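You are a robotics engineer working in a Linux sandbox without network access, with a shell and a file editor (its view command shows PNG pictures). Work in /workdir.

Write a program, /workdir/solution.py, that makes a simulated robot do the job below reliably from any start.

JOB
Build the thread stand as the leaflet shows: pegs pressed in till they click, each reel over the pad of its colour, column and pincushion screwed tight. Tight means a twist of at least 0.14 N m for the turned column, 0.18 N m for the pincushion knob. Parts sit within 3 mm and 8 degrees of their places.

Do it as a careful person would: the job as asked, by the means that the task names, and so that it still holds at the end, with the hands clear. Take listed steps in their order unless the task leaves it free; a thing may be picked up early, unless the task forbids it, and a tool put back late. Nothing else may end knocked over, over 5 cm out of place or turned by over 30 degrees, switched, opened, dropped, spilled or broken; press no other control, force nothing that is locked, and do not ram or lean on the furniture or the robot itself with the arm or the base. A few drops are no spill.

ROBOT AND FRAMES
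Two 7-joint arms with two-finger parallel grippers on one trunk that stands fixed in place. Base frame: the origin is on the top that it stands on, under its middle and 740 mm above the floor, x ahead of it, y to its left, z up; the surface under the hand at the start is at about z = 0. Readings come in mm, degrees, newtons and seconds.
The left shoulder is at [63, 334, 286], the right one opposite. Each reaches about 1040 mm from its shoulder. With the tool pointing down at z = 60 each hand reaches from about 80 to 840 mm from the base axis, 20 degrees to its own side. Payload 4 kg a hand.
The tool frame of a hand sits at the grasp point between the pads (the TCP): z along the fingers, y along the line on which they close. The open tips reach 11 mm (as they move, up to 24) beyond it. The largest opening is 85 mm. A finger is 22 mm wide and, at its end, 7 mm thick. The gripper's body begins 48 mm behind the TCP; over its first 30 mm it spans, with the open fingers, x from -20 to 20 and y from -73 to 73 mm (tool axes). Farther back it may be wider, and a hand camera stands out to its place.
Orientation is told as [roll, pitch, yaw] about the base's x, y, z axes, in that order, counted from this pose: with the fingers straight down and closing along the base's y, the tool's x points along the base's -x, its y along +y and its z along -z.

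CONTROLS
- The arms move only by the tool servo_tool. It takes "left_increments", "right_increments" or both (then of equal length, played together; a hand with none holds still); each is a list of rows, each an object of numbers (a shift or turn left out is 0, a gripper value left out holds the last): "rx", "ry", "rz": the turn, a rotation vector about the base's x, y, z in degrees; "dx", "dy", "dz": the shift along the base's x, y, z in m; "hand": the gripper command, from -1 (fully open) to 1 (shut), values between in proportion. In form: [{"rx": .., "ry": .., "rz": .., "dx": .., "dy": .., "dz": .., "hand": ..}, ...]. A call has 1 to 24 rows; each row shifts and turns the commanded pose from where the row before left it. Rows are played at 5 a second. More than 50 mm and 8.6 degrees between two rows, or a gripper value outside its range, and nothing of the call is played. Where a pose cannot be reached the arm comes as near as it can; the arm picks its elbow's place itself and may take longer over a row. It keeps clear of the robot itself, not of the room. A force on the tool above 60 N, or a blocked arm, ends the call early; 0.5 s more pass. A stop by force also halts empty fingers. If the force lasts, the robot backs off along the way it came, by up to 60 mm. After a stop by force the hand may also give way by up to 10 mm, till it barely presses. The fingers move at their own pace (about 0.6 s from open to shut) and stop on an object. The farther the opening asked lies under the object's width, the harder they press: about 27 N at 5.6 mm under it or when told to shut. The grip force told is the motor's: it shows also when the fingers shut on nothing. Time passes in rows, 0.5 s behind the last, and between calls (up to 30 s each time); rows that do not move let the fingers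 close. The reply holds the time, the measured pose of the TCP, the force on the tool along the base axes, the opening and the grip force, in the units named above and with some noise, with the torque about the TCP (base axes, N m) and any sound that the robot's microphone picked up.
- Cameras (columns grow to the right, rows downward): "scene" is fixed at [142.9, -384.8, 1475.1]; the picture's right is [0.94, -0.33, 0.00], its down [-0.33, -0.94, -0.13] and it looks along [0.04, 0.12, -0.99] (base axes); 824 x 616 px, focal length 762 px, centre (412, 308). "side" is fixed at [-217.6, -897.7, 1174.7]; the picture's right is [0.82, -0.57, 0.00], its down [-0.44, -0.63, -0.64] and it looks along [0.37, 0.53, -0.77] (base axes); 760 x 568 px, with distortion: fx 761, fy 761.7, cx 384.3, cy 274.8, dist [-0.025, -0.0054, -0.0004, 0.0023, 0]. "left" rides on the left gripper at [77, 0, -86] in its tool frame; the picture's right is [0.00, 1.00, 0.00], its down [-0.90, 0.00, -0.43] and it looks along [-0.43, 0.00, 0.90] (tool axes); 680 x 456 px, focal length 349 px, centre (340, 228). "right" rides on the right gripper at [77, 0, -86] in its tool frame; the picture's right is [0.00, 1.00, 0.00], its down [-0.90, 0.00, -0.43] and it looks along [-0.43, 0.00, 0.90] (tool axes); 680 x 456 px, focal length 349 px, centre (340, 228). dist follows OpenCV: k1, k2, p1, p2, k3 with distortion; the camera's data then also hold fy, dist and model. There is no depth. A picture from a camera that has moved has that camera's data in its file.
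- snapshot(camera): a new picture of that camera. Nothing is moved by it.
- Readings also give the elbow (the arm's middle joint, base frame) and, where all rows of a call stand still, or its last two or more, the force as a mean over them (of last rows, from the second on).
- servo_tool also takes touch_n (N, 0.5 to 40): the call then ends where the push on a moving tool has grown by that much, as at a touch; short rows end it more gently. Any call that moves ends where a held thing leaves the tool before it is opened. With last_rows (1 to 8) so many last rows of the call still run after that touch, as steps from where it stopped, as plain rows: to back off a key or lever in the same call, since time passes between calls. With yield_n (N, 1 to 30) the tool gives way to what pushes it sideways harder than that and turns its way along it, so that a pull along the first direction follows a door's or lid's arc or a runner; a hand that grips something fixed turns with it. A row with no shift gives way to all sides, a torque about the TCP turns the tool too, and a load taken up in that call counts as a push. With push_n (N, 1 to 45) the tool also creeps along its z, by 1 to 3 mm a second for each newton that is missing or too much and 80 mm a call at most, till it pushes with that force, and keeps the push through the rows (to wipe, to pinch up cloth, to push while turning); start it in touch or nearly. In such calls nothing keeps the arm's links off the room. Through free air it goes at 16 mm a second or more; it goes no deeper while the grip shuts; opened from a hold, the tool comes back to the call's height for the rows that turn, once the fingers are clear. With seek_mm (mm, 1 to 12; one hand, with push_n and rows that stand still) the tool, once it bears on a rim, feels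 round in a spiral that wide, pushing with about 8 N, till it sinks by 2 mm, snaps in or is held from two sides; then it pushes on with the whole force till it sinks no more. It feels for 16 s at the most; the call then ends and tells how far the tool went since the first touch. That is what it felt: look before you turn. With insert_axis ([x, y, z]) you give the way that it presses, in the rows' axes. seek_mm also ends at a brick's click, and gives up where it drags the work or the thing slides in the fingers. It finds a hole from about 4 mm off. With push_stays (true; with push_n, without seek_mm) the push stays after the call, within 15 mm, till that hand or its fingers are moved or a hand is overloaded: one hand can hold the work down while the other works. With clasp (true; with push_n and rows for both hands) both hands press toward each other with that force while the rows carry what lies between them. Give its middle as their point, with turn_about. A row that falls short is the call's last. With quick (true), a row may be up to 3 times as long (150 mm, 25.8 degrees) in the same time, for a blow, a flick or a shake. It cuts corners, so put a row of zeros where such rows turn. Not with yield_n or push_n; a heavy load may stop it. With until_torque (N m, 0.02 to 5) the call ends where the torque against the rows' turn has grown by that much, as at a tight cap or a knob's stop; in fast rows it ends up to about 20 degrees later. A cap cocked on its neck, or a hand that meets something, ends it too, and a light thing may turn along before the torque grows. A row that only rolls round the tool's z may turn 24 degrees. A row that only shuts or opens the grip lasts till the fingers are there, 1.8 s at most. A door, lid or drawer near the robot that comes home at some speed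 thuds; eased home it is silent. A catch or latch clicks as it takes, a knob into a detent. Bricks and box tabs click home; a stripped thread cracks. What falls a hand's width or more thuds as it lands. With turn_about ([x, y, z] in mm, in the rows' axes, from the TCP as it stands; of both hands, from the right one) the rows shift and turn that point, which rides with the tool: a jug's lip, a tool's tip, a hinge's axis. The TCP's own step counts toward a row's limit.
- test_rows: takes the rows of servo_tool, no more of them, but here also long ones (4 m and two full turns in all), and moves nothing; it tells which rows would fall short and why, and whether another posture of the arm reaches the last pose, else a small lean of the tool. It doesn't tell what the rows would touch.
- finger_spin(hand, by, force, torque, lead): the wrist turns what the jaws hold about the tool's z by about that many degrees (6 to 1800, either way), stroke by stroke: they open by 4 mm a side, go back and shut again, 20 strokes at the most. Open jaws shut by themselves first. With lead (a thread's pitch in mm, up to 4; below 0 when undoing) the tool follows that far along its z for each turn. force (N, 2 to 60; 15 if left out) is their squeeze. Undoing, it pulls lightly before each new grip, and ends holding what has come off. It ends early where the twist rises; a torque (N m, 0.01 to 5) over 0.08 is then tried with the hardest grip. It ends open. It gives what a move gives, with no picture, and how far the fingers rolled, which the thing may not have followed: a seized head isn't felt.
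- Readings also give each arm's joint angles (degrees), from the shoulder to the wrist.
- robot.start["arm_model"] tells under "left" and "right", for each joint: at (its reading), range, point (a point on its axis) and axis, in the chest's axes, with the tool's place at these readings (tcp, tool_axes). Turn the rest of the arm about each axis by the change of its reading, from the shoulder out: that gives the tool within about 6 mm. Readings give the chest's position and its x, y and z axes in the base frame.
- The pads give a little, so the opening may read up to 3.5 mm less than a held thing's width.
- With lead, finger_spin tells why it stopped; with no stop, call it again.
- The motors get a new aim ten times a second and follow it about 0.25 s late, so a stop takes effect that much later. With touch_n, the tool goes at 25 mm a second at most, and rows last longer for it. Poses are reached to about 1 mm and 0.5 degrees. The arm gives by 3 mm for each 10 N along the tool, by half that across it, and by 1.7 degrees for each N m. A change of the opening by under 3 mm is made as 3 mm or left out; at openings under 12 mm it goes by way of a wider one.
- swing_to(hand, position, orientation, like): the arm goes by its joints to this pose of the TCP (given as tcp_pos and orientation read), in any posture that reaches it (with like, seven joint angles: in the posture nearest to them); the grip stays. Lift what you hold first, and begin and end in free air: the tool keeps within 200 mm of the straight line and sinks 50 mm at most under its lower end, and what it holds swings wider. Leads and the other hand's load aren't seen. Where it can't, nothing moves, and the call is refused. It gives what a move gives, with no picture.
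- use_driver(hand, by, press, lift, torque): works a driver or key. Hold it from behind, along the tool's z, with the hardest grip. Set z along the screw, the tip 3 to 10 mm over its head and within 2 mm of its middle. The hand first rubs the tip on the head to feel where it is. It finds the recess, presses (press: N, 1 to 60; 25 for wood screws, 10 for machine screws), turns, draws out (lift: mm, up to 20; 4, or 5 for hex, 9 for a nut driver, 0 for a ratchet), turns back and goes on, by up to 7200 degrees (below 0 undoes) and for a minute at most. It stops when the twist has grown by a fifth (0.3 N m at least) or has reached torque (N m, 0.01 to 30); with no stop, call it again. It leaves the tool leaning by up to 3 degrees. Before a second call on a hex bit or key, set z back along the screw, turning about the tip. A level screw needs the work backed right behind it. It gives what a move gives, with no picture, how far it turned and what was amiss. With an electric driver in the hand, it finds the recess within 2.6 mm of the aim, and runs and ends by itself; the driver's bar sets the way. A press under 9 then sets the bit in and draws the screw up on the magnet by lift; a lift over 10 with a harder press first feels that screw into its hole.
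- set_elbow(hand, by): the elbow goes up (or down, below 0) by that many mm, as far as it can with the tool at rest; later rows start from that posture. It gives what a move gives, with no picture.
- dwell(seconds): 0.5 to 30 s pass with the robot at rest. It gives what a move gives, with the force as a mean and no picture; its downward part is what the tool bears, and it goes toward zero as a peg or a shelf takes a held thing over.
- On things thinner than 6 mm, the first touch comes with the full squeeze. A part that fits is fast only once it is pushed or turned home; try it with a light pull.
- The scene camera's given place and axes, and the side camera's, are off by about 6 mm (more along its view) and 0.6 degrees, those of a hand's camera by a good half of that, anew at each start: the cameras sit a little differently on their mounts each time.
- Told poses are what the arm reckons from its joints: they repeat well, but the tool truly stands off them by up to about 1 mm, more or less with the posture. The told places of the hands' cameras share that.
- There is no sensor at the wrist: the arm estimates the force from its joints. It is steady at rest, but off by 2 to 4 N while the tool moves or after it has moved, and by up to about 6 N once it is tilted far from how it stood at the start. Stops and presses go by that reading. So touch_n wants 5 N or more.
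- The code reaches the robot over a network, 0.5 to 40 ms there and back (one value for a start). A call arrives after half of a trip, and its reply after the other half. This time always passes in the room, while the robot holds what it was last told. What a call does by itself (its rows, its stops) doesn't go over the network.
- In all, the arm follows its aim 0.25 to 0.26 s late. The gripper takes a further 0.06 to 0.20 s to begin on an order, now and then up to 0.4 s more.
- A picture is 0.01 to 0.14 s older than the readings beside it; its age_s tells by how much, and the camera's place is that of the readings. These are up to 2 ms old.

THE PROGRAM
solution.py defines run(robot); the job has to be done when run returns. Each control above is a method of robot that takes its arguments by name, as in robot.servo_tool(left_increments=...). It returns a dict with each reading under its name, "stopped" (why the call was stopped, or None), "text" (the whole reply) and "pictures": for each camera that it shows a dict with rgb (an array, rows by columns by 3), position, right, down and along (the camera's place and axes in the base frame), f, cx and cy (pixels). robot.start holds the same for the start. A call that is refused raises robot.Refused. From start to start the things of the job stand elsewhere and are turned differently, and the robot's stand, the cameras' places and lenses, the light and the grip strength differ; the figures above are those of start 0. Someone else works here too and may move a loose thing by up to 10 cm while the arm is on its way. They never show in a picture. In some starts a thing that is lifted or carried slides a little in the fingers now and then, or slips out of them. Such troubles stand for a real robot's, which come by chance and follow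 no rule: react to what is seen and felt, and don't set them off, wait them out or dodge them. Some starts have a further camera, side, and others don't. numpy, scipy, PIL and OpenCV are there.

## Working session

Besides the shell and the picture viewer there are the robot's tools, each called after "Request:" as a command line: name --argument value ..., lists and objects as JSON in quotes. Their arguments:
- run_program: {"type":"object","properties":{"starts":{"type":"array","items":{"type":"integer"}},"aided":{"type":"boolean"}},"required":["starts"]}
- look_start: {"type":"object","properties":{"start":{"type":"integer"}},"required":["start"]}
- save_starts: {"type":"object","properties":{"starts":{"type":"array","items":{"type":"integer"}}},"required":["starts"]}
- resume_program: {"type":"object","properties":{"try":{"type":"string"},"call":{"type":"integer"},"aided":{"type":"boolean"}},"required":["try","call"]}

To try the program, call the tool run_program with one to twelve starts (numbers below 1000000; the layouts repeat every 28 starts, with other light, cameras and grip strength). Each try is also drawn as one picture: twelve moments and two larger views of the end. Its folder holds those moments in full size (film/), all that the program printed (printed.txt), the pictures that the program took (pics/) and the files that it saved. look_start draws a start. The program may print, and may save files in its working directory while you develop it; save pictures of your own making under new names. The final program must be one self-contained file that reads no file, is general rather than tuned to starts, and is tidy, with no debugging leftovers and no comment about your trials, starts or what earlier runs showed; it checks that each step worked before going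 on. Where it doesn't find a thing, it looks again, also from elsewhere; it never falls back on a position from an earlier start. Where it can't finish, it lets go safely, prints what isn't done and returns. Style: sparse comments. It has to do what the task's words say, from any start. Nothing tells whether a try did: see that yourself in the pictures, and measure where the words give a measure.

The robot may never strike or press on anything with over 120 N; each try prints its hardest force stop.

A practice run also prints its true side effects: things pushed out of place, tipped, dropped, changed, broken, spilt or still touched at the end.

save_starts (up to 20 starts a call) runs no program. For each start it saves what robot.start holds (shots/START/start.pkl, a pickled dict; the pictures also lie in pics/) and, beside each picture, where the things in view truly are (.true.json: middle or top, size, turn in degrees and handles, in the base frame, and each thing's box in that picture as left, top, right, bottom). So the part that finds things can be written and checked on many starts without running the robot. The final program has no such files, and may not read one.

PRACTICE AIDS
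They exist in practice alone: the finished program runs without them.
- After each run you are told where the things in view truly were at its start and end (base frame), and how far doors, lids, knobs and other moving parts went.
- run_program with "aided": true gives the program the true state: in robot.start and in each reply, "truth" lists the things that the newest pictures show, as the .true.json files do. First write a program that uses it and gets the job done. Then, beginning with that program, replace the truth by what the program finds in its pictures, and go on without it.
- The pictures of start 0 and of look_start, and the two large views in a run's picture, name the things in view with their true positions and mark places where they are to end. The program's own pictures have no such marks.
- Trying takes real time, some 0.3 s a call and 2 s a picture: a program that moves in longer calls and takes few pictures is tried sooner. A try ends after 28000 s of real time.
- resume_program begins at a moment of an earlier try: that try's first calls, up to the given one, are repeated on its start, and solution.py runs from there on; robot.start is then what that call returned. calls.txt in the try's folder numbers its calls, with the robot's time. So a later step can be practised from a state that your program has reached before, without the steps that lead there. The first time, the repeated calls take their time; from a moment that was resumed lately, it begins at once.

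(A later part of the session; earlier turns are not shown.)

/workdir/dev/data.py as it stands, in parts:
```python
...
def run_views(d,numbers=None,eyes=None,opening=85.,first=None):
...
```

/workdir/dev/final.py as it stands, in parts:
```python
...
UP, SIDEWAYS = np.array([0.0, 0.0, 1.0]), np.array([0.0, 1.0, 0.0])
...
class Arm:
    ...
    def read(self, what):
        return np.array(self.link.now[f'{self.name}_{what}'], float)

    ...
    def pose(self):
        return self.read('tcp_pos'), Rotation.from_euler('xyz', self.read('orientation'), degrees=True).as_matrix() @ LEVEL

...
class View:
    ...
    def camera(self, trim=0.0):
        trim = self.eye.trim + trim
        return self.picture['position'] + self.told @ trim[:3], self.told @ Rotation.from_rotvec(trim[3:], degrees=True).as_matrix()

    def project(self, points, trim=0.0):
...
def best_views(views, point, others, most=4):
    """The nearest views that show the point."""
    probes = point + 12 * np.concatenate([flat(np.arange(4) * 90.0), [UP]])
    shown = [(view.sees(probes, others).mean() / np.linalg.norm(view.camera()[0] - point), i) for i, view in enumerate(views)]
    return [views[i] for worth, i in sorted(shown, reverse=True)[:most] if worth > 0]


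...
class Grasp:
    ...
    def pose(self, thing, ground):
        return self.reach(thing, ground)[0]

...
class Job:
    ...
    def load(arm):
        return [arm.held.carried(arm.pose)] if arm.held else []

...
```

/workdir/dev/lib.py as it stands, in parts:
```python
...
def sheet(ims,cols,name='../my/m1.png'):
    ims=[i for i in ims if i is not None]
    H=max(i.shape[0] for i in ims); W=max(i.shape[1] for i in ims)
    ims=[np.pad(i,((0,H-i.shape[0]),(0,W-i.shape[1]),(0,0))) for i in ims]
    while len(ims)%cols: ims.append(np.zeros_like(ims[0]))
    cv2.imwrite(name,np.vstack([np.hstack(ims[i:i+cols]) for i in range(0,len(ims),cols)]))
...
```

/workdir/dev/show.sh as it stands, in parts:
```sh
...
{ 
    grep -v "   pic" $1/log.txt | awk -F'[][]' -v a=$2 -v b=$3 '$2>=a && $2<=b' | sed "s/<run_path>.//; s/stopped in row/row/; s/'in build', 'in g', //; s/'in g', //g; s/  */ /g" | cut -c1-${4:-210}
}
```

Request:
run_program --starts '[119,120,121,122,123,124,125,126,127,128]' --aided false

```text
start 119: the program ran to its end; ended at 852 s after 388 calls; force stops 0; side effects: none; picture: runs/019_start119/film.png
truly, at the start (base frame, mm): thread stand foot middle [275.0, -112.0, 18.0], turned 134.0 degrees; red cotton reel middle [343.0, 169.0, 31.0], turned -71.0 degrees; yellow cotton reel middle [98.0, 139.0, 23.0], turned -43.0 degrees; green cotton reel middle [237.0, 217.0, 31.0], turned 41.0 degrees; blue cotton reel middle [114.0, 30.0, 23.0], turned 114.0 degrees; white cotton reel middle [198.0, 320.0, 15.0], turned 4.0 degrees; pin dish middle [265.0, -458.0, 16.0], turned -90.0 degrees; wooden peg middle [175.0, -280.0, 42.0], turned -90.0 degrees; wooden peg middle [175.0, -330.0, 42.0], turned -90.0 degrees; wooden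 peg middle [175.0, -380.0, 42.0], turned -90.0 degrees; wooden peg middle [175.0, -430.0, 42.0], turned -90.0 degrees; wooden peg middle [175.0, -480.0, 42.0], turned -90.0 degrees; turned column middle [250.0, -280.0, 63.0], turned -90.0 degrees; pincushion knob middle [340.0, -312.0, 33.0], turned 49.0 degrees; thread stand leaflet middle [557.0, -145.0, 133.0], turned -88.0 degrees; thread stand board middle [280.0, -380.0, 12.0], turned -90.0 degrees
truly, at the end (base frame, mm): thread stand foot middle [274.0, -111.0, 18.0], turned 133.0 degrees; red cotton reel middle [315.0, -74.0, 56.0], turned -86.0 degrees; yellow cotton reel middle [250.0, -61.0, 56.0], turned -77.0 degrees; green cotton reel middle [220.0, -118.0, 56.0], turned 39.0 degrees; blue cotton reel middle [264.0, -165.0, 56.0], turned 114.0 degrees; white cotton reel middle [322.0, -137.0, 56.0], turned -105.0 degrees; pin dish middle [274.0, -111.0, 115.0], turned -39.0 degrees; wooden peg middle [314.0, -73.0, 56.0], turned -164.0 degrees; wooden peg middle [251.0, -61.0, 56.0], turned -150.0 degrees; wooden peg middle [220.0, -118.0, 56.0], turned -49.0 degrees; wooden peg middle [264.0, -165.0, 56.0], turned -24.0 degrees; wooden peg middle [322.0, -138.0, 56.0], turned -37.0 degrees; turned column middle [274.0, -111.0, 77.0], turned -75.0 degrees; pincushion knob middle [274.0, -111.0, 148.0], turned 89.0 degrees; thread stand board middle [281.0, -380.0, 12.0], turned -90.0 degrees; reel board middle [280.0, 150.0, 9.0], turned -90.0 degrees
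The thread stand is built.

start 120: the program ran to its end; ended at 802 s after 360 calls; force stops 0; side effects: none; picture: runs/019_start120/film.png
truly, at the start (base frame, mm): thread stand foot middle [354.0, -163.0, 18.0], turned 156.0 degrees; red cotton reel middle [313.0, 184.0, 31.0], turned -131.0 degrees; yellow cotton reel middle [141.0, 199.0, 23.0], turned -152.0 degrees; green cotton reel middle [406.0, 3.0, 31.0], turned 84.0 degrees; blue cotton reel middle [159.0, 34.0, 15.0], turned 90.0 degrees; white cotton reel middle [211.0, 167.0, 31.0], turned -108.0 degrees; pin dish middle [300.0, -586.0, 14.0], turned 173.0 degrees; wooden peg middle [225.0, -330.0, 42.0], turned -90.0 degrees; wooden peg middle [225.0, -380.0, 42.0], turned -90.0 degrees; wooden peg middle [225.0, -430.0, 42.0], turned -90.0 degrees; wooden peg middle [225.0, -480.0, 42.0], turned -90.0 degrees; wooden peg middle [225.0, -530.0, 42.0], turned -90.0 degrees; turned column middle [300.0, -330.0, 63.0], turned -90.0 degrees; pincushion knob middle [414.0, -495.0, 33.0], turned -160.0 degrees; thread stand leaflet middle [592.0, -95.0, 133.0], turned -90.0 degrees; thread stand board middle [330.0, -430.0, 12.0], turned -90.0 degrees
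truly, at the end (base frame, mm): thread stand foot middle [354.0, -163.0, 18.0], turned 156.0 degrees; red cotton reel middle [376.0, -113.0, 56.0], turned -144.0 degrees; yellow cotton reel middle [313.0, -126.0, 56.0], turned -151.0 degrees; green cotton reel middle [306.0, -190.0, 56.0], turned 73.0 degrees; blue cotton reel middle [365.0, -217.0, 56.0], turned -104.0 degrees; white cotton reel middle [408.0, -169.0, 56.0], turned -155.0 degrees; pin dish middle [354.0, -163.0, 115.0], turned -110.0 degrees; wooden peg middle [377.0, -113.0, 56.0], turned -81.0 degrees; wooden peg middle [313.0, -126.0, 56.0], turned -72.0 degrees; wooden peg middle [306.0, -190.0, 56.0], turned -41.0 degrees; wooden peg middle [365.0, -217.0, 56.0], turned -26.0 degrees; wooden peg middle [409.0, -169.0, 56.0], turned -71.0 degrees; turned column middle [354.0, -163.0, 77.0], turned -64.0 degrees; pincushion knob middle [354.0, -163.0, 148.0], turned -95.0 degrees; thread stand board middle [331.0, -429.0, 12.0], turned -90.0 degrees; reel board middle [330.0, 100.0, 9.0], turned -90.0 degrees
The thread stand is built.

start 121: the program ran to its end; ended at 797 s after 352 calls; force stops 0; side effects: none; picture: runs/019_start121/film.png
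truly, at the start (base frame, mm): thread stand foot middle [297.0, -69.0, 18.0], turned -84.0 degrees; red cotton reel middle [415.0, 126.0, 31.0], turned -25.0 degrees; yellow cotton reel middle [151.0, 241.0, 23.0], turned 99.0 degrees; green cotton reel middle [367.0, 195.0, 31.0], turned 147.0 degrees; blue cotton reel middle [151.0, 108.0, 23.0], turned -80.0 degrees; white cotton reel middle [206.0, 196.0, 31.0], turned 57.0 degrees; pin dish middle [315.0, -408.0, 16.0], turned -90.0 degrees; wooden peg middle [225.0, -230.0, 42.0], turned -90.0 degrees; wooden peg middle [225.0, -280.0, 42.0], turned -90.0 degrees; wooden peg middle [225.0, -330.0, 42.0], turned -90.0 degrees; wooden peg middle [225.0, -380.0, 42.0], turned -90.0 degrees; wooden peg middle [225.0, -430.0, 42.0], turned -90.0 degrees; turned column middle [300.0, -230.0, 63.0], turned -90.0 degrees; pincushion knob middle [373.0, -274.0, 33.0], turned -179.0 degrees; thread stand leaflet middle [589.0, -50.0, 133.0], turned -92.0 degrees; thread stand board middle [330.0, -330.0, 12.0], turned -90.0 degrees
truly, at the end (base frame, mm): thread stand foot middle [297.0, -69.0, 18.0], turned -84.0 degrees; red cotton reel middle [243.0, -74.0, 56.0], turned -25.0 degrees; yellow cotton reel middle [286.0, -122.0, 56.0], turned -162.0 degrees; green cotton reel middle [345.0, -97.0, 56.0], turned 141.0 degrees; blue cotton reel middle [338.0, -33.0, 56.0], turned -100.0 degrees; white cotton reel middle [275.0, -19.0, 56.0], turned 29.0 degrees; pin dish middle [298.0, -69.0, 115.0], turned -33.0 degrees; wooden peg middle [242.0, -74.0, 56.0], turned -102.0 degrees; wooden peg middle [285.0, -123.0, 56.0], turned -77.0 degrees; wooden peg middle [344.0, -97.0, 56.0], turned -89.0 degrees;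 wooden peg middle [338.0, -32.0, 56.0], turned -32.0 degrees; wooden peg middle [275.0, -19.0, 56.0], turned -15.0 degrees; turned column middle [297.0, -69.0, 77.0], turned -85.0 degrees; pincushion knob middle [297.0, -69.0, 148.0], turned -139.0 degrees; thread stand board middle [330.0, -329.0, 12.0], turned -90.0 degrees; reel board middle [330.0, 200.0, 9.0], turned -90.0 degrees
The thread stand is built.

start 122: the program ran to its end; ended at 804 s after 370 calls; force stops 0; side effects: none; picture: runs/019_start122/film.png
truly, at the start (base frame, mm): thread stand foot middle [232.0, 253.0, 18.0], turned -180.0 degrees; red cotton reel middle [279.0, 529.0, 31.0], turned -8.0 degrees; yellow cotton reel middle [51.0, 611.0, 15.0], turned -97.0 degrees; green cotton reel middle [260.0, 635.0, 31.0], turned -19.0 degrees; blue cotton reel middle [11.0, 534.0, 23.0], turned -46.0 degrees; white cotton reel middle [164.0, 523.0, 31.0], turned 116.0 degrees; pin dish middle [215.0, -108.0, 16.0], turned -90.0 degrees; wooden peg middle [125.0, 70.0, 42.0], turned -90.0 degrees; wooden peg middle [125.0, 20.0, 42.0], turned -90.0 degrees; wooden peg middle [125.0, -30.0, 42.0], turned -90.0 degrees; wooden peg middle [125.0, -80.0, 42.0], turned -90.0 degrees; wooden peg middle [125.0, -130.0, 42.0], turned -90.0 degrees; turned column middle [200.0, 70.0, 63.0], turned -90.0 degrees; pincushion knob middle [229.0, -13.0, 33.0], turned 151.0 degrees; thread stand leaflet middle [484.0, 240.0, 133.0], turned -89.0 degrees; thread stand board middle [230.0, -30.0, 12.0], turned -90.0 degrees
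truly, at the end (base frame, mm): thread stand foot middle [232.0, 253.0, 18.0], turned -180.0 degrees; red cotton reel middle [232.0, 308.0, 56.0], turned -66.0 degrees; yellow cotton reel middle [180.0, 270.0, 56.0], turned 149.0 degrees; green cotton reel middle [200.0, 208.0, 56.0], turned -74.0 degrees; blue cotton reel middle [265.0, 208.0, 56.0], turned -144.0 degrees; white cotton reel middle [284.0, 269.0, 56.0], turned 105.0 degrees; pin dish middle [232.0, 253.0, 115.0], turned -73.0 degrees; wooden peg middle [232.0, 308.0, 56.0], turned -95.0 degrees; wooden peg middle [180.0, 270.0, 56.0], turned -48.0 degrees; wooden peg middle [200.0, 208.0, 56.0], turned -34.0 degrees; wooden peg middle [264.0, 208.0, 56.0], turned -91.0 degrees; wooden peg middle [284.0, 270.0, 56.0], turned -130.0 degrees; turned column middle [232.0, 253.0, 77.0], turned -87.0 degrees; pincushion knob middle [232.0, 253.0, 148.0], turned 176.0 degrees; reel board middle [224.0, 534.0, 9.0], turned -90.0 degrees; thread stand board middle [230.0, -30.0, 12.0], turned -90.0 degrees
The thread stand is built.

start 123: the program ran to its end; ended at 843 s after 383 calls; force stops 0; side effects: none; picture: runs/019_start123/film.png
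truly, at the start (base frame, mm): thread stand foot middle [267.0, -110.0, 18.0], turned -66.0 degrees; red cotton reel middle [237.0, 160.0, 31.0], turned 28.0 degrees; yellow cotton reel middle [122.0, 121.0, 23.0], turned 65.0 degrees; green cotton reel middle [307.0, 302.0, 23.0], turned -121.0 degrees; blue cotton reel middle [111.0, 42.0, 23.0], turned 178.0 degrees; white cotton reel middle [129.0, 239.0, 26.0], turned 124.0 degrees; pin dish middle [265.0, -458.0, 16.0], turned -90.0 degrees; wooden peg middle [175.0, -280.0, 42.0], turned -90.0 degrees; wooden peg middle [175.0, -330.0, 42.0], turned -90.0 degrees; wooden peg middle [175.0, -380.0, 42.0], turned -90.0 degrees; wooden peg middle [175.0, -430.0, 42.0], turned -90.0 degrees; wooden peg middle [175.0, -480.0, 42.0], turned -90.0 degrees; turned column middle [250.0, -280.0, 63.0], turned -90.0 degrees; pincushion knob middle [336.0, -366.0, 33.0], turned -110.0 degrees; thread stand leaflet middle [548.0, -94.0, 133.0], turned -86.0 degrees; reel board middle [280.0, 150.0, 9.0], turned -90.0 degrees
truly, at the end (base frame, mm): thread stand foot middle [267.0, -109.0, 18.0], turned -67.0 degrees; red cotton reel middle [217.0, -130.0, 56.0], turned 19.0 degrees; yellow cotton reel middle [272.0, -164.0, 56.0], turned 44.0 degrees; green cotton reel middle [320.0, -122.0, 56.0], turned 157.0 degrees; blue cotton reel middle [295.0, -61.0, 56.0], turned 125.0 degrees; white cotton reel middle [232.0, -68.0, 56.0], turned -169.0 degrees; pin dish middle [267.0, -109.0, 115.0], turned -34.0 degrees; wooden peg middle [216.0, -131.0, 56.0], turned -176.0 degrees; wooden peg middle [272.0, -164.0, 56.0], turned -125.0 degrees; wooden peg middle [321.0, -122.0, 56.0], turned -172.0 degrees; wooden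 peg middle [295.0, -62.0, 56.0], turned -96.0 degrees; wooden peg middle [231.0, -68.0, 56.0], turned -5.0 degrees; turned column middle [267.0, -109.0, 77.0], turned -81.0 degrees; pincushion knob middle [267.0, -109.0, 148.0], turned -56.0 degrees; thread stand board middle [280.0, -380.0, 12.0], turned -90.0 degrees; reel board middle [280.0, 150.0, 9.0], turned -90.0 degrees
The thread stand is built.

start 124: the program ran to its end; ended at 792 s after 346 calls; force stops 0; side effects: none; picture: runs/019_start124/film.png
truly, at the start (base frame, mm): thread stand foot middle [357.0, -144.0, 18.0], turned -9.0 degrees; red cotton reel middle [296.0, 192.0, 31.0], turned -13.0 degrees; yellow cotton reel middle [269.0, 123.0, 31.0], turned -169.0 degrees; green cotton reel middle [371.0, 261.0, 23.0], turned 104.0 degrees; blue cotton reel middle [137.0, -9.0, 23.0], turned -25.0 degrees; white cotton reel middle [144.0, 205.0, 23.0], turned -14.0 degrees; pin dish middle [315.0, -508.0, 16.0], turned -90.0 degrees; wooden peg middle [225.0, -330.0, 42.0], turned -90.0 degrees; wooden peg middle [225.0, -380.0, 42.0], turned -90.0 degrees; wooden peg middle [225.0, -430.0, 42.0], turned -90.0 degrees; wooden peg middle [225.0, -480.0, 42.0], turned -90.0 degrees; wooden peg middle [225.0, -530.0, 42.0], turned -90.0 degrees; turned column middle [300.0, -330.0, 63.0], turned -90.0 degrees; pincushion knob middle [395.0, -335.0, 33.0], turned -107.0 degrees; reel board middle [330.0, 100.0, 9.0], turned -90.0 degrees; thread stand leaflet middle [587.0, -215.0, 133.0], turned -92.0 degrees
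truly, at the end (base frame, mm): thread stand foot middle [357.0, -144.0, 18.0], turned -9.0 degrees; red cotton reel middle [349.0, -198.0, 56.0], turned -36.0 degrees; yellow cotton reel middle [406.0, -169.0, 56.0], turned 180.0 degrees; green cotton reel middle [396.0, -106.0, 56.0], turned 80.0 degrees; blue cotton reel middle [333.0, -96.0, 56.0], turned -89.0 degrees; white cotton reel middle [302.0, -153.0, 56.0], turned 8.0 degrees; pin dish middle [357.0, -144.0, 115.0], turned -43.0 degrees; wooden peg middle [349.0, -199.0, 56.0], turned -95.0 degrees; wooden peg middle [406.0, -169.0, 56.0], turned -71.0 degrees; wooden peg middle [396.0, -105.0, 56.0], turned -40.0 degrees; wooden peg middle [332.0, -95.0, 56.0], turned -15.0 degrees; wooden peg middle [303.0, -153.0, 56.0], turned -20.0 degrees; turned column middle [357.0, -144.0, 77.0], turned -61.0 degrees; pincushion knob middle [357.0, -144.0, 148.0], turned -94.0 degrees; thread stand board middle [330.0, -430.0, 12.0], turned -90.0 degrees; reel board middle [330.0, 100.0, 9.0], turned -90.0 degrees
The thread stand is built.

start 125: the program ran to its end; ended at 795 s after 364 calls; force stops 0; side effects: none; picture: runs/019_start125/film.png
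truly, at the start (base frame, mm): thread stand foot middle [331.0, -185.0, 18.0], turned -97.0 degrees; red cotton reel middle [338.0, 168.0, 31.0], turned 115.0 degrees; yellow cotton reel middle [149.0, 171.0, 23.0], turned 33.0 degrees; green cotton reel middle [383.0, -13.0, 31.0], turned -71.0 degrees; blue cotton reel middle [160.0, -1.0, 15.0], turned 97.0 degrees; white cotton reel middle [259.0, 214.0, 31.0], turned 95.0 degrees; pin dish middle [315.0, -508.0, 16.0], turned -90.0 degrees; wooden peg middle [225.0, -330.0, 42.0], turned -90.0 degrees; wooden peg middle [225.0, -380.0, 42.0], turned -90.0 degrees; wooden peg middle [225.0, -430.0, 42.0], turned -90.0 degrees; wooden peg middle [225.0, -480.0, 42.0], turned -90.0 degrees; wooden peg middle [225.0, -530.0, 42.0], turned -90.0 degrees; turned column middle [300.0, -330.0, 63.0], turned -90.0 degrees; pincushion knob middle [364.0, -385.0, 33.0], turned -52.0 degrees; thread stand leaflet middle [593.0, -155.0, 133.0], turned -90.0 degrees; reel board middle [330.0, 100.0, 9.0], turned -90.0 degrees
truly, at the end (base frame, mm): thread stand foot middle [330.0, -185.0, 18.0], turned -97.0 degrees; red cotton reel middle [276.0, -179.0, 56.0], turned 134.0 degrees; yellow cotton reel middle [308.0, -235.0, 56.0], turned 2.0 degrees; green cotton reel middle [371.0, -223.0, 56.0], turned -75.0 degrees; blue cotton reel middle [378.0, -158.0, 56.0], turned -75.0 degrees; white cotton reel middle [319.0, -131.0, 56.0], turned 15.0 degrees; pin dish middle [330.0, -185.0, 115.0], turned -50.0 degrees; wooden peg middle [276.0, -179.0, 56.0], turned -89.0 degrees; wooden peg middle [307.0, -235.0, 56.0], turned -76.0 degrees; wooden peg middle [371.0, -223.0, 56.0], turned -66.0 degrees; wooden peg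 middle [378.0, -158.0, 56.0], turned -15.0 degrees; wooden peg middle [320.0, -131.0, 56.0], turned -2.0 degrees; turned column middle [330.0, -185.0, 77.0], turned -67.0 degrees; pincushion knob middle [330.0, -185.0, 148.0], turned -4.0 degrees; thread stand board middle [331.0, -429.0, 12.0], turned -90.0 degrees; reel board middle [330.0, 100.0, 9.0], turned -90.0 degrees
The thread stand is built.

start 126: the program ran to its end; ended at 950 s after 464 calls; force stops 0; side effects: none; picture: runs/019_start126/film.png
truly, at the start (base frame, mm): thread stand foot middle [280.0, -217.0, 18.0], turned -5.0 degrees; red cotton reel middle [301.0, -24.0, 31.0], turned 155.0 degrees; yellow cotton reel middle [214.0, 220.0, 16.0], turned 174.0 degrees; green cotton reel middle [240.0, 154.0, 31.0], turned 81.0 degrees; blue cotton reel middle [193.0, -74.0, 31.0], turned 11.0 degrees; white cotton reel middle [97.0, 158.0, 23.0], turned -175.0 degrees; pin dish middle [258.0, -575.0, 16.0], turned 27.0 degrees; wooden peg middle [175.0, -380.0, 42.0], turned -90.0 degrees; wooden peg middle [175.0, -430.0, 42.0], turned -90.0 degrees; wooden peg middle [175.0, -480.0, 42.0], turned -90.0 degrees; wooden peg middle [175.0, -530.0, 42.0], turned -90.0 degrees; wooden peg middle [175.0, -580.0, 42.0], turned -90.0 degrees; turned column middle [250.0, -380.0, 63.0], turned -90.0 degrees; pincushion knob middle [340.0, -433.0, 33.0], turned -139.0 degrees; reel board middle [280.0, 50.0, 9.0], turned -90.0 degrees; thread stand leaflet middle [557.0, -210.0, 133.0], turned -91.0 degrees
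truly, at the end (base frame, mm): thread stand foot middle [280.0, -217.0, 18.0], turned -5.0 degrees; red cotton reel middle [275.0, -272.0, 56.0], turned 132.0 degrees; yellow cotton reel middle [331.0, -239.0, 56.0], turned 25.0 degrees; green cotton reel middle [316.0, -176.0, 56.0], turned 74.0 degrees; blue cotton reel middle [253.0, -170.0, 56.0], turned 19.0 degrees; white cotton reel middle [227.0, -230.0, 56.0], turned -147.0 degrees; pin dish middle [281.0, -218.0, 115.0], turned 104.0 degrees; wooden peg middle [275.0, -272.0, 56.0], turned -115.0 degrees; wooden peg middle [331.0, -239.0, 56.0], turned -35.0 degrees; wooden peg middle [317.0, -176.0, 56.0], turned 0.0 degrees; wooden peg middle [252.0, -170.0, 56.0], turned -11.0 degrees; wooden peg middle [227.0, -230.0, 56.0], turned -24.0 degrees; turned column middle [280.0, -217.0, 77.0], turned -100.0 degrees; pincushion knob middle [280.0, -217.0, 148.0], turned -97.0 degrees; thread stand board middle [280.0, -480.0, 12.0], turned -90.0 degrees; reel board middle [280.0, 50.0, 9.0], turned -90.0 degrees
Setback: the left arm fell short.
Setback: there is no way to bring the yellow reel to the stand.
Setback: the right arm stopped in row 4 (right hand): the held thing left the tool.
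The thread stand is built.

start 127: the program ran to its end; ended at 799 s after 354 calls; force stops 0; side effects: none; picture: runs/019_start127/film.png
truly, at the start (base frame, mm): thread stand foot middle [303.0, -75.0, 18.0], turned -83.0 degrees; red cotton reel middle [299.0, 221.0, 31.0], turned -100.0 degrees; yellow cotton reel middle [192.0, 342.0, 31.0], turned 147.0 degrees; green cotton reel middle [351.0, 275.0, 31.0], turned -167.0 degrees; blue cotton reel middle [130.0, 206.0, 23.0], turned 169.0 degrees; white cotton reel middle [197.0, 216.0, 31.0], turned 112.0 degrees; pin dish middle [322.0, -365.0, 16.0], turned -95.0 degrees; wooden peg middle [225.0, -230.0, 42.0], turned -90.0 degrees; wooden peg middle [225.0, -280.0, 42.0], turned -90.0 degrees; wooden peg middle [225.0, -330.0, 42.0], turned -90.0 degrees; wooden peg middle [225.0, -380.0, 42.0], turned -90.0 degrees; wooden peg middle [225.0, -430.0, 42.0], turned -90.0 degrees; turned column middle [300.0, -230.0, 63.0], turned -90.0 degrees; pincushion knob middle [377.0, -252.0, 33.0], turned -72.0 degrees; thread stand leaflet middle [591.0, -180.0, 133.0], turned -91.0 degrees; thread stand board middle [330.0, -330.0, 12.0], turned -90.0 degrees
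truly, at the end (base frame, mm): thread stand foot middle [303.0, -75.0, 18.0], turned -83.0 degrees; red cotton reel middle [249.0, -83.0, 56.0], turned -102.0 degrees; yellow cotton reel middle [293.0, -129.0, 56.0], turned 123.0 degrees; green cotton reel middle [351.0, -102.0, 56.0], turned -157.0 degrees; blue cotton reel middle [343.0, -37.0, 56.0], turned 174.0 degrees; white cotton reel middle [279.0, -26.0, 56.0], turned 93.0 degrees; pin dish middle [303.0, -76.0, 115.0], turned -98.0 degrees; wooden peg middle [248.0, -83.0, 56.0], turned -91.0 degrees; wooden peg middle [293.0, -130.0, 56.0], turned -79.0 degrees; wooden peg middle [351.0, -102.0, 56.0], turned -76.0 degrees; wooden peg middle [343.0, -38.0, 56.0], turned -30.0 degrees; wooden peg middle [279.0, -26.0, 56.0], turned -17.0 degrees; turned column middle [303.0, -75.0, 77.0], turned -85.0 degrees; pincushion knob middle [303.0, -75.0, 148.0], turned -64.0 degrees; thread stand board middle [330.0, -329.0, 12.0], turned -90.0 degrees; reel board middle [322.0, 215.0, 9.0], turned -88.0 degrees
The thread stand is built.

start 128: the program ran to its end; ended at 829 s after 391 calls; force stops 0; side effects: none; picture: runs/019_start128/film.png
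truly, at the start (base frame, mm): thread stand foot middle [253.0, 206.0, 18.0], turned -84.0 degrees; red cotton reel middle [235.0, 616.0, 15.0], turned 3.0 degrees; yellow cotton reel middle [115.0, 532.0, 23.0], turned 170.0 degrees; green cotton reel middle [237.0, 447.0, 31.0], turned 6.0 degrees; blue cotton reel middle [162.0, 370.0, 31.0], turned 103.0 degrees; white cotton reel middle [109.0, 441.0, 23.0], turned -103.0 degrees; pin dish middle [249.0, -210.0, 16.0], turned 96.0 degrees; wooden peg middle [175.0, 20.0, 42.0], turned -90.0 degrees; wooden peg middle [175.0, -30.0, 42.0], turned -90.0 degrees; wooden peg middle [175.0, -80.0, 42.0], turned -90.0 degrees; wooden peg middle [175.0, -130.0, 42.0], turned -90.0 degrees; wooden peg middle [175.0, -180.0, 42.0], turned -90.0 degrees; turned column middle [250.0, 20.0, 63.0], turned -90.0 degrees; pincushion knob middle [340.0, -97.0, 33.0], turned 50.0 degrees; thread stand leaflet middle [543.0, 309.0, 133.0], turned -94.0 degrees; thread stand board middle [280.0, -80.0, 12.0], turned -90.0 degrees
truly, at the end (base frame, mm): thread stand foot middle [253.0, 206.0, 18.0], turned -85.0 degrees; red cotton reel middle [199.0, 202.0, 56.0], turned 0.0 degrees; yellow cotton reel middle [241.0, 153.0, 56.0], turned 99.0 degrees; green cotton reel middle [300.0, 179.0, 56.0], turned -35.0 degrees; blue cotton reel middle [295.0, 243.0, 56.0], turned 14.0 degrees; white cotton reel middle [232.0, 257.0, 56.0], turned -161.0 degrees; pin dish middle [254.0, 207.0, 115.0], turned 129.0 degrees; wooden peg middle [199.0, 201.0, 56.0], turned -63.0 degrees; wooden peg middle [242.0, 153.0, 56.0], turned -86.0 degrees; wooden peg middle [301.0, 178.0, 56.0], turned -103.0 degrees; wooden peg middle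 [295.0, 243.0, 56.0], turned -90.0 degrees; wooden peg middle [232.0, 257.0, 56.0], turned -131.0 degrees; turned column middle [253.0, 206.0, 77.0], turned -74.0 degrees; pincushion knob middle [253.0, 206.0, 148.0], turned 84.0 degrees; reel board middle [280.0, 450.0, 9.0], turned -90.0 degrees; thread stand board middle [281.0, -82.0, 12.0], turned -90.0 degrees
The thread stand is built.
```

```bash
cd /workdir; cmp solution.py dev/final.py && cmp solution.py runs/019_start126/solution.py && echo same; mkdir -p keep; cp solution.py keep/solution_019.py; rm -rf dev_bak2; cp -r dev dev_bak2; ls runs/019_start126; python - <<'E'
import numpy as np
# true end states as told by the run: foot x, y, turn; red, yellow, green, blue, white reel x, y
D={119:[274,-111,133,315,-74,250,-61,220,-118,264,-165,322,-137],120:[354,-163,156,376,-113,313,-126,306,-190,365,-217,408,-169],
121:[297,-69,-84,243,-74,286,-122,345,-97,338,-33,275,-19],122:[232,253,-180,232,308,180,270,200,208,265,208,284,269],
123:[267,-109,-67,217,-130,272,-164,320,-122,295,-61,232,-68],124:[357,-144,-9,349,-198,406,-169,396,-106,333,-96,302,-153],
125:[330,-185,-97,276,-179,308,-235,371,-223,378,-158,319,-131],126:[280,-217,-5,275,-272,331,-239,316,-176,253,-170,227,-230],
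127:[303,-75,-83,249,-83,293,-129,351,-102,343,-37,279,-26],128:[253,206,-85,199,202,241,153,300,179,295,243,232,257]}
for s,v in D.items():
    a=np.radians(v[2]-90+72*np.arange(5)); want=np.c_[np.cos(a),np.sin(a)]*55+v[:2]
    print(s,'worst reel offset %.1f mm'%np.linalg.norm(np.reshape(v[3:],(5,2))-want,axis=1).max())
E
```

```text
same
calls.txt
film
film.png
pics
printed.txt
solution.py
119 worst reel offset 0.9 mm
120 worst reel offset 0.7 mm
121 worst reel offset 1.0 mm
122 worst reel offset 1.0 mm
123 worst reel offset 1.2 mm
124 worst reel offset 1.4 mm
125 worst reel offset 1.3 mm
126 worst reel offset 1.3 mm
127 worst reel offset 1.4 mm
128 worst reel offset 1.3 mm
```

View /workdir/runs/019_start126/film.png

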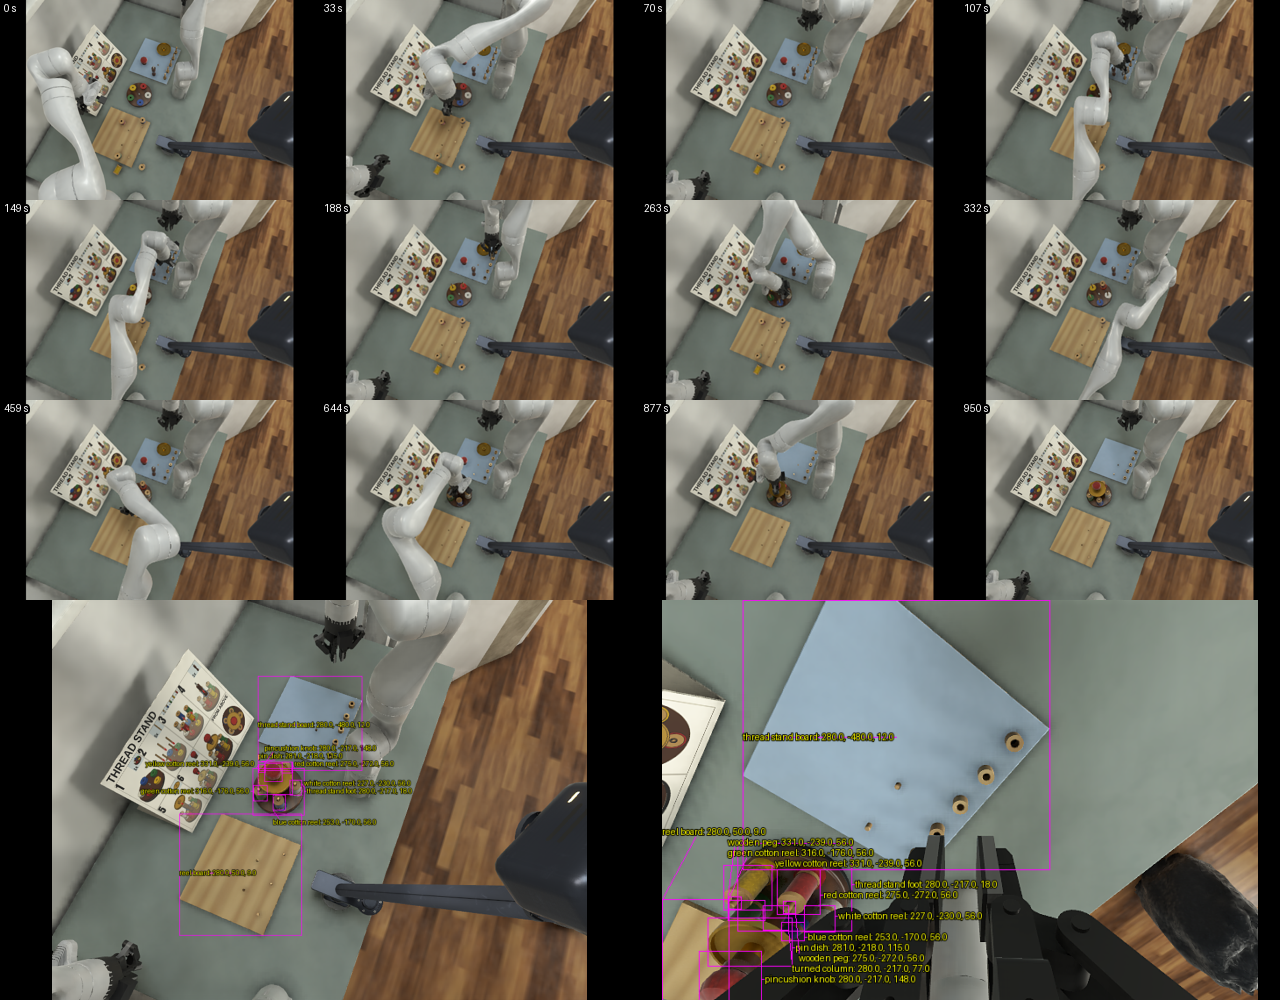

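```bash
cd /workdir/dev; cat > t36.py <<'E'
exec(open('lib.py').read())
d=sys.argv[1]; bx,by=map(float,sys.argv[2:4])
eyes,views=run_views(d)
ims=[]
for v in views:
    if abs(v.pose[0][1]-by)<260 and v.pose[0][2]<215:
        im=v.rgb[:,:,::-1].copy()
        c=np.array([[bx+a*125,by+b*140,8] for a,b in((1,1),(1,-1),(-1,-1),(-1,1),(1,1))],float)
        P=np.concatenate([np.linspace(a,b,40) for a,b in zip(c,c[1:])]); P=P[(P-v.picture['position'])@v.told[:,2]>20]
        for q in v.project(P): cv2.circle(im,tuple(q.round().astype(int)),2,(255,0,255),-1)
        ims.append(cv2.putText(cv2.resize(im,(408,274)),v.tag,(5,20),0,.6,(0,255,255),2))
print(len(ims)); sheet(ims[-int(sys.argv[4]):][:20],4)
E
python t36.py 019_start122 230 500 40
```

```text
26
```

View /workdir/runs/019_start122/film.png

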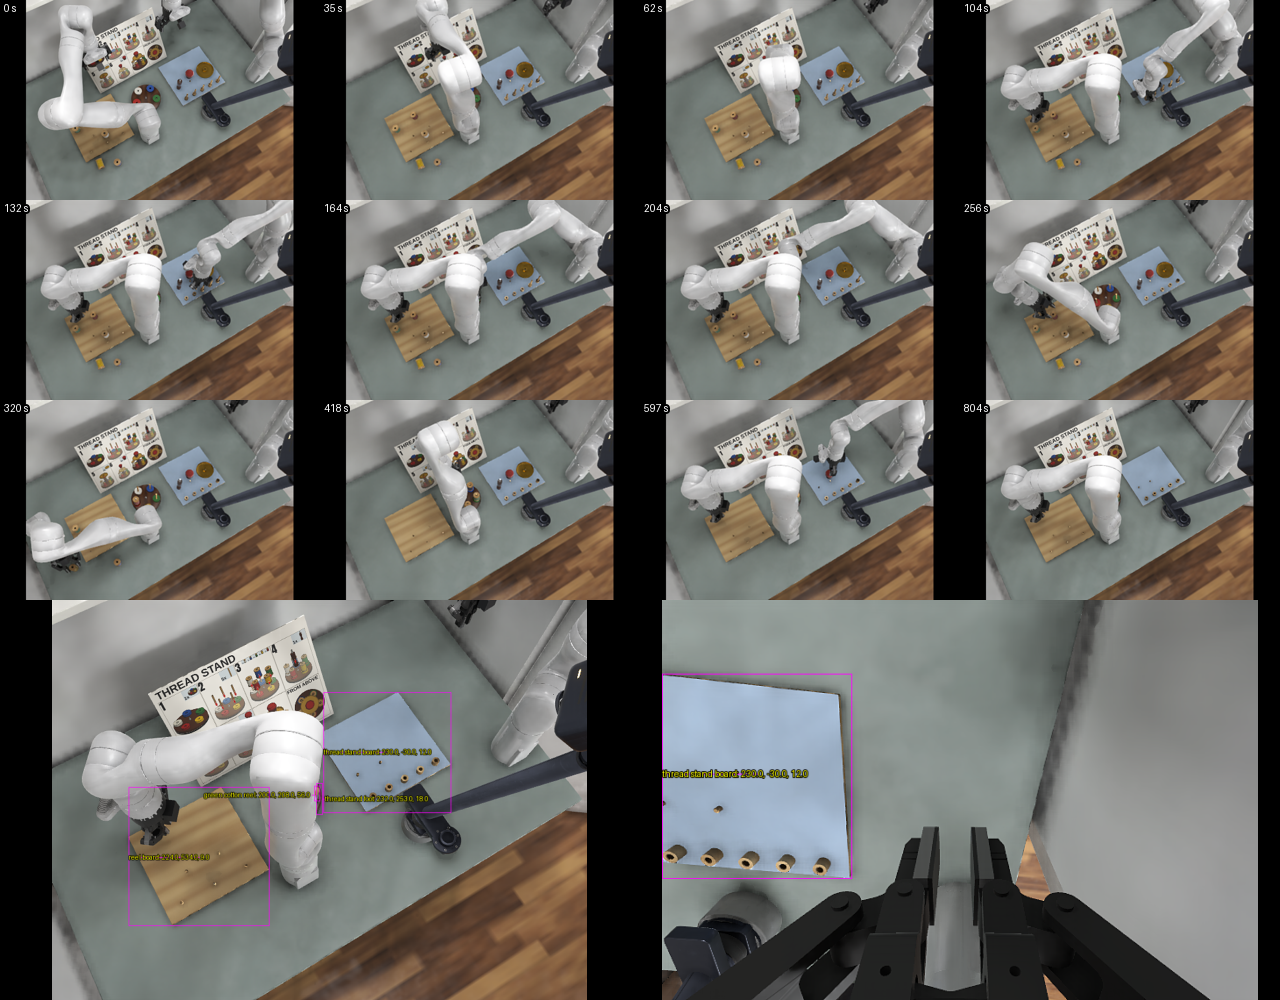

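```bash
cd /workdir; python - <<'E'
import cv2,numpy as np,glob,json
rows=[]
for d in ('019_start122','019_start127'):
    fs=sorted(glob.glob(f'runs/{d}/film/*.png')); a,b=cv2.imread(fs[0]),cv2.imread(fs[-1])
    rows.append(np.hstack([a,cv2.addWeighted(a,.5,b,.5,0)]))
cv2.imwrite('my/m1.png',np.vstack(rows))
for s in (10,38,15):
    for f in glob.glob(f'shots/{s}/pics/*.true.json'):
        T=json.load(open(f)); T=T if isinstance(T,list) else next(v for v in T.values() if isinstance(v,list))
        for t in T:
            if 'reel board' in t['name']: print(s,f.split('/')[-1],t.get('centre'),t.get('turn'))
E
```

```text
15 000_side.true.json [322.0, 215.0, 9.0] None
15 000_scene.true.json [322.0, 215.0, 9.0] None
15 000_right.true.json [322.0, 215.0, 9.0] None
15 000_left.true.json [322.0, 215.0, 9.0] None
```

View /workdir/my/m1.png

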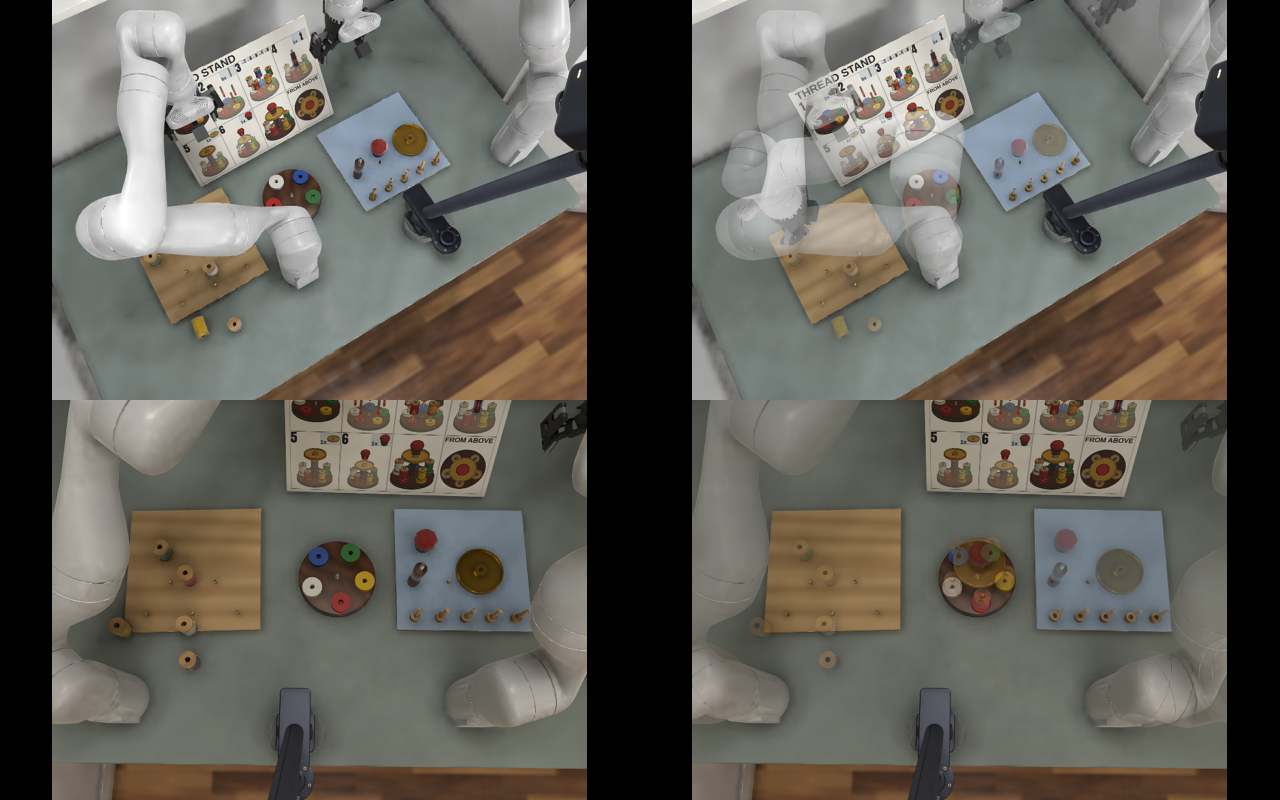

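```bash
cd /workdir/dev; cat > t37.py <<'E'
exec(open('lib.py').read())
cases=[('018_start110',(242,-284,14)),('018_start111',(278,-56,37)),('018_start114',(338,-183,4)),('018_start118',(280,7,4))]
ims=[]
for d,p in cases:
    p=np.array(p,float)
    n=len([f for f in glob.glob(f'../runs/{d}/pics/*.json') if not os.path.basename(f).startswith('000') and 'true' not in f])
    eyes,views=run_views(d,list(range(n-45,n+1)))
    best=best_views(views,p+UP*5,[],12); got=[]
    for v in best:
        if all(np.linalg.norm(v.camera()[0]-g.camera()[0])>90 for g in got): got.append(v)
    for v in (got*3)[:3]:
        u=v.project(p); s=v.picture['f']/np.linalg.norm(v.camera()[0]-p)*105
        M=np.array([[200/s,0,200-u[0]*200/s],[0,200/s,150-u[1]*200/s]])
        ims.append(cv2.warpAffine(v.rgb[:,:,::-1],M,(400,300),flags=cv2.INTER_CUBIC))
sheet(ims,3)
E
python t37.py; cd ../runs; for d in 110 111 114 118; do echo == $d; grep "INJECT\|TROUBLE" 018_start$d/log.txt | sed "s/<run_path>.//; s/\['in.*//" | cut -c1-90 | head -14; done
```

```text
== 110
[114] INJECT drop peg [ 224.5 -330.   149.2]
[115] TROUBLE Stopped: injected 
[260] INJECT drop peg [ 354.1 -112.7  121.2]
[261] TROUBLE Stopped: injected 
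[706] INJECT drop dish [ 310.5 -190.7  186.1]
[707] TROUBLE Stopped: injected 
[753] INJECT drop dish [ 309.1 -151.6  185. ]
[754] TROUBLE Stopped: injected 
[783] TROUBLE Trouble: the dish is out of reach 
[816] TROUBLE Trouble: the dish is out of reach 
[847] TROUBLE Trouble: the dish is out of reach 
[878] TROUBLE Trouble: the dish is out of reach 
[910] TROUBLE Trouble: the dish is out of reach 
[950] TROUBLE Trouble: the dish is out of reach 
== 111
[143] TROUBLE Trouble: the peg in the red pad is not in its place 
[243] INJECT drop peg [ 342.7 -110.4  123. ]
[244] TROUBLE Stopped: injected 
[342] INJECT drop peg [ 281.1 -181.7  169.8]
[343] TROUBLE Stopped: injected 
[455] TROUBLE Trouble: the fingers did not get hold of the peg 
[694] TROUBLE Trouble: the fingers did not get hold of the yellow reel 
[791] INJECT drop green reel [ 343.7 -110.3  158.1]
[792] TROUBLE Stopped: injected 
[908] TROUBLE Trouble: the fingers did not get hold of the yellow reel 
[965] TROUBLE Trouble: the fingers did not get hold of the yellow reel 
[1036] TROUBLE Trouble: the fingers did not get hold of the yellow reel 
[1133] INJECT drop column [302.3 -72.3 165.3]
[1134] TROUBLE Stopped: injected 
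== 114
[153] INJECT drop peg [322.1 -25.7 122. ]
[154] TROUBLE Stopped: injected 
[225] INJECT drop peg [ 251.7 -217.4  149.2]
[226] TROUBLE Stopped: injected 
[334] TROUBLE Stopped: the right arm stopped in row 12 (right hand): the held thing left t
[483] TROUBLE Trouble: the peg is out of reach 
[516] TROUBLE Trouble: the peg is out of reach 
[570] TROUBLE Trouble: the peg is out of reach 
[623] TROUBLE Trouble: the peg is out of reach 
[677] TROUBLE Trouble: the peg is out of reach 
[729] TROUBLE Trouble: the peg is out of reach 
[782] TROUBLE Trouble: the peg is out of reach 
[832] TROUBLE Trouble: the peg is out of reach 
[883] TROUBLE Trouble: the peg is out of reach 
== 118
[168] TROUBLE Trouble: the peg in the yellow pad is not in its place 
[248] TROUBLE Trouble: the fingers met something on the way to the peg 
[348] TROUBLE Trouble: the peg is not where it was 
[397] TROUBLE Trouble: the peg is not where it was 
[546] INJECT drop peg [ 252.  -241.6  190.8]
[547] TROUBLE Stopped: injected 
[628] TROUBLE Trouble: the peg is not where it was 
[682] TROUBLE Trouble: the fingers met something on the way to the peg 
[949] TROUBLE Trouble: the peg is not to be seen 
[1060] TROUBLE Trouble: the peg is not to be seen 
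[1180] TROUBLE Trouble: the peg is not to be seen 
[1265] TROUBLE Trouble: the peg is not to be seen 
[1358] TROUBLE Trouble: the peg is not where it was 
[1441] TROUBLE Trouble: the peg is not to be seen 
```

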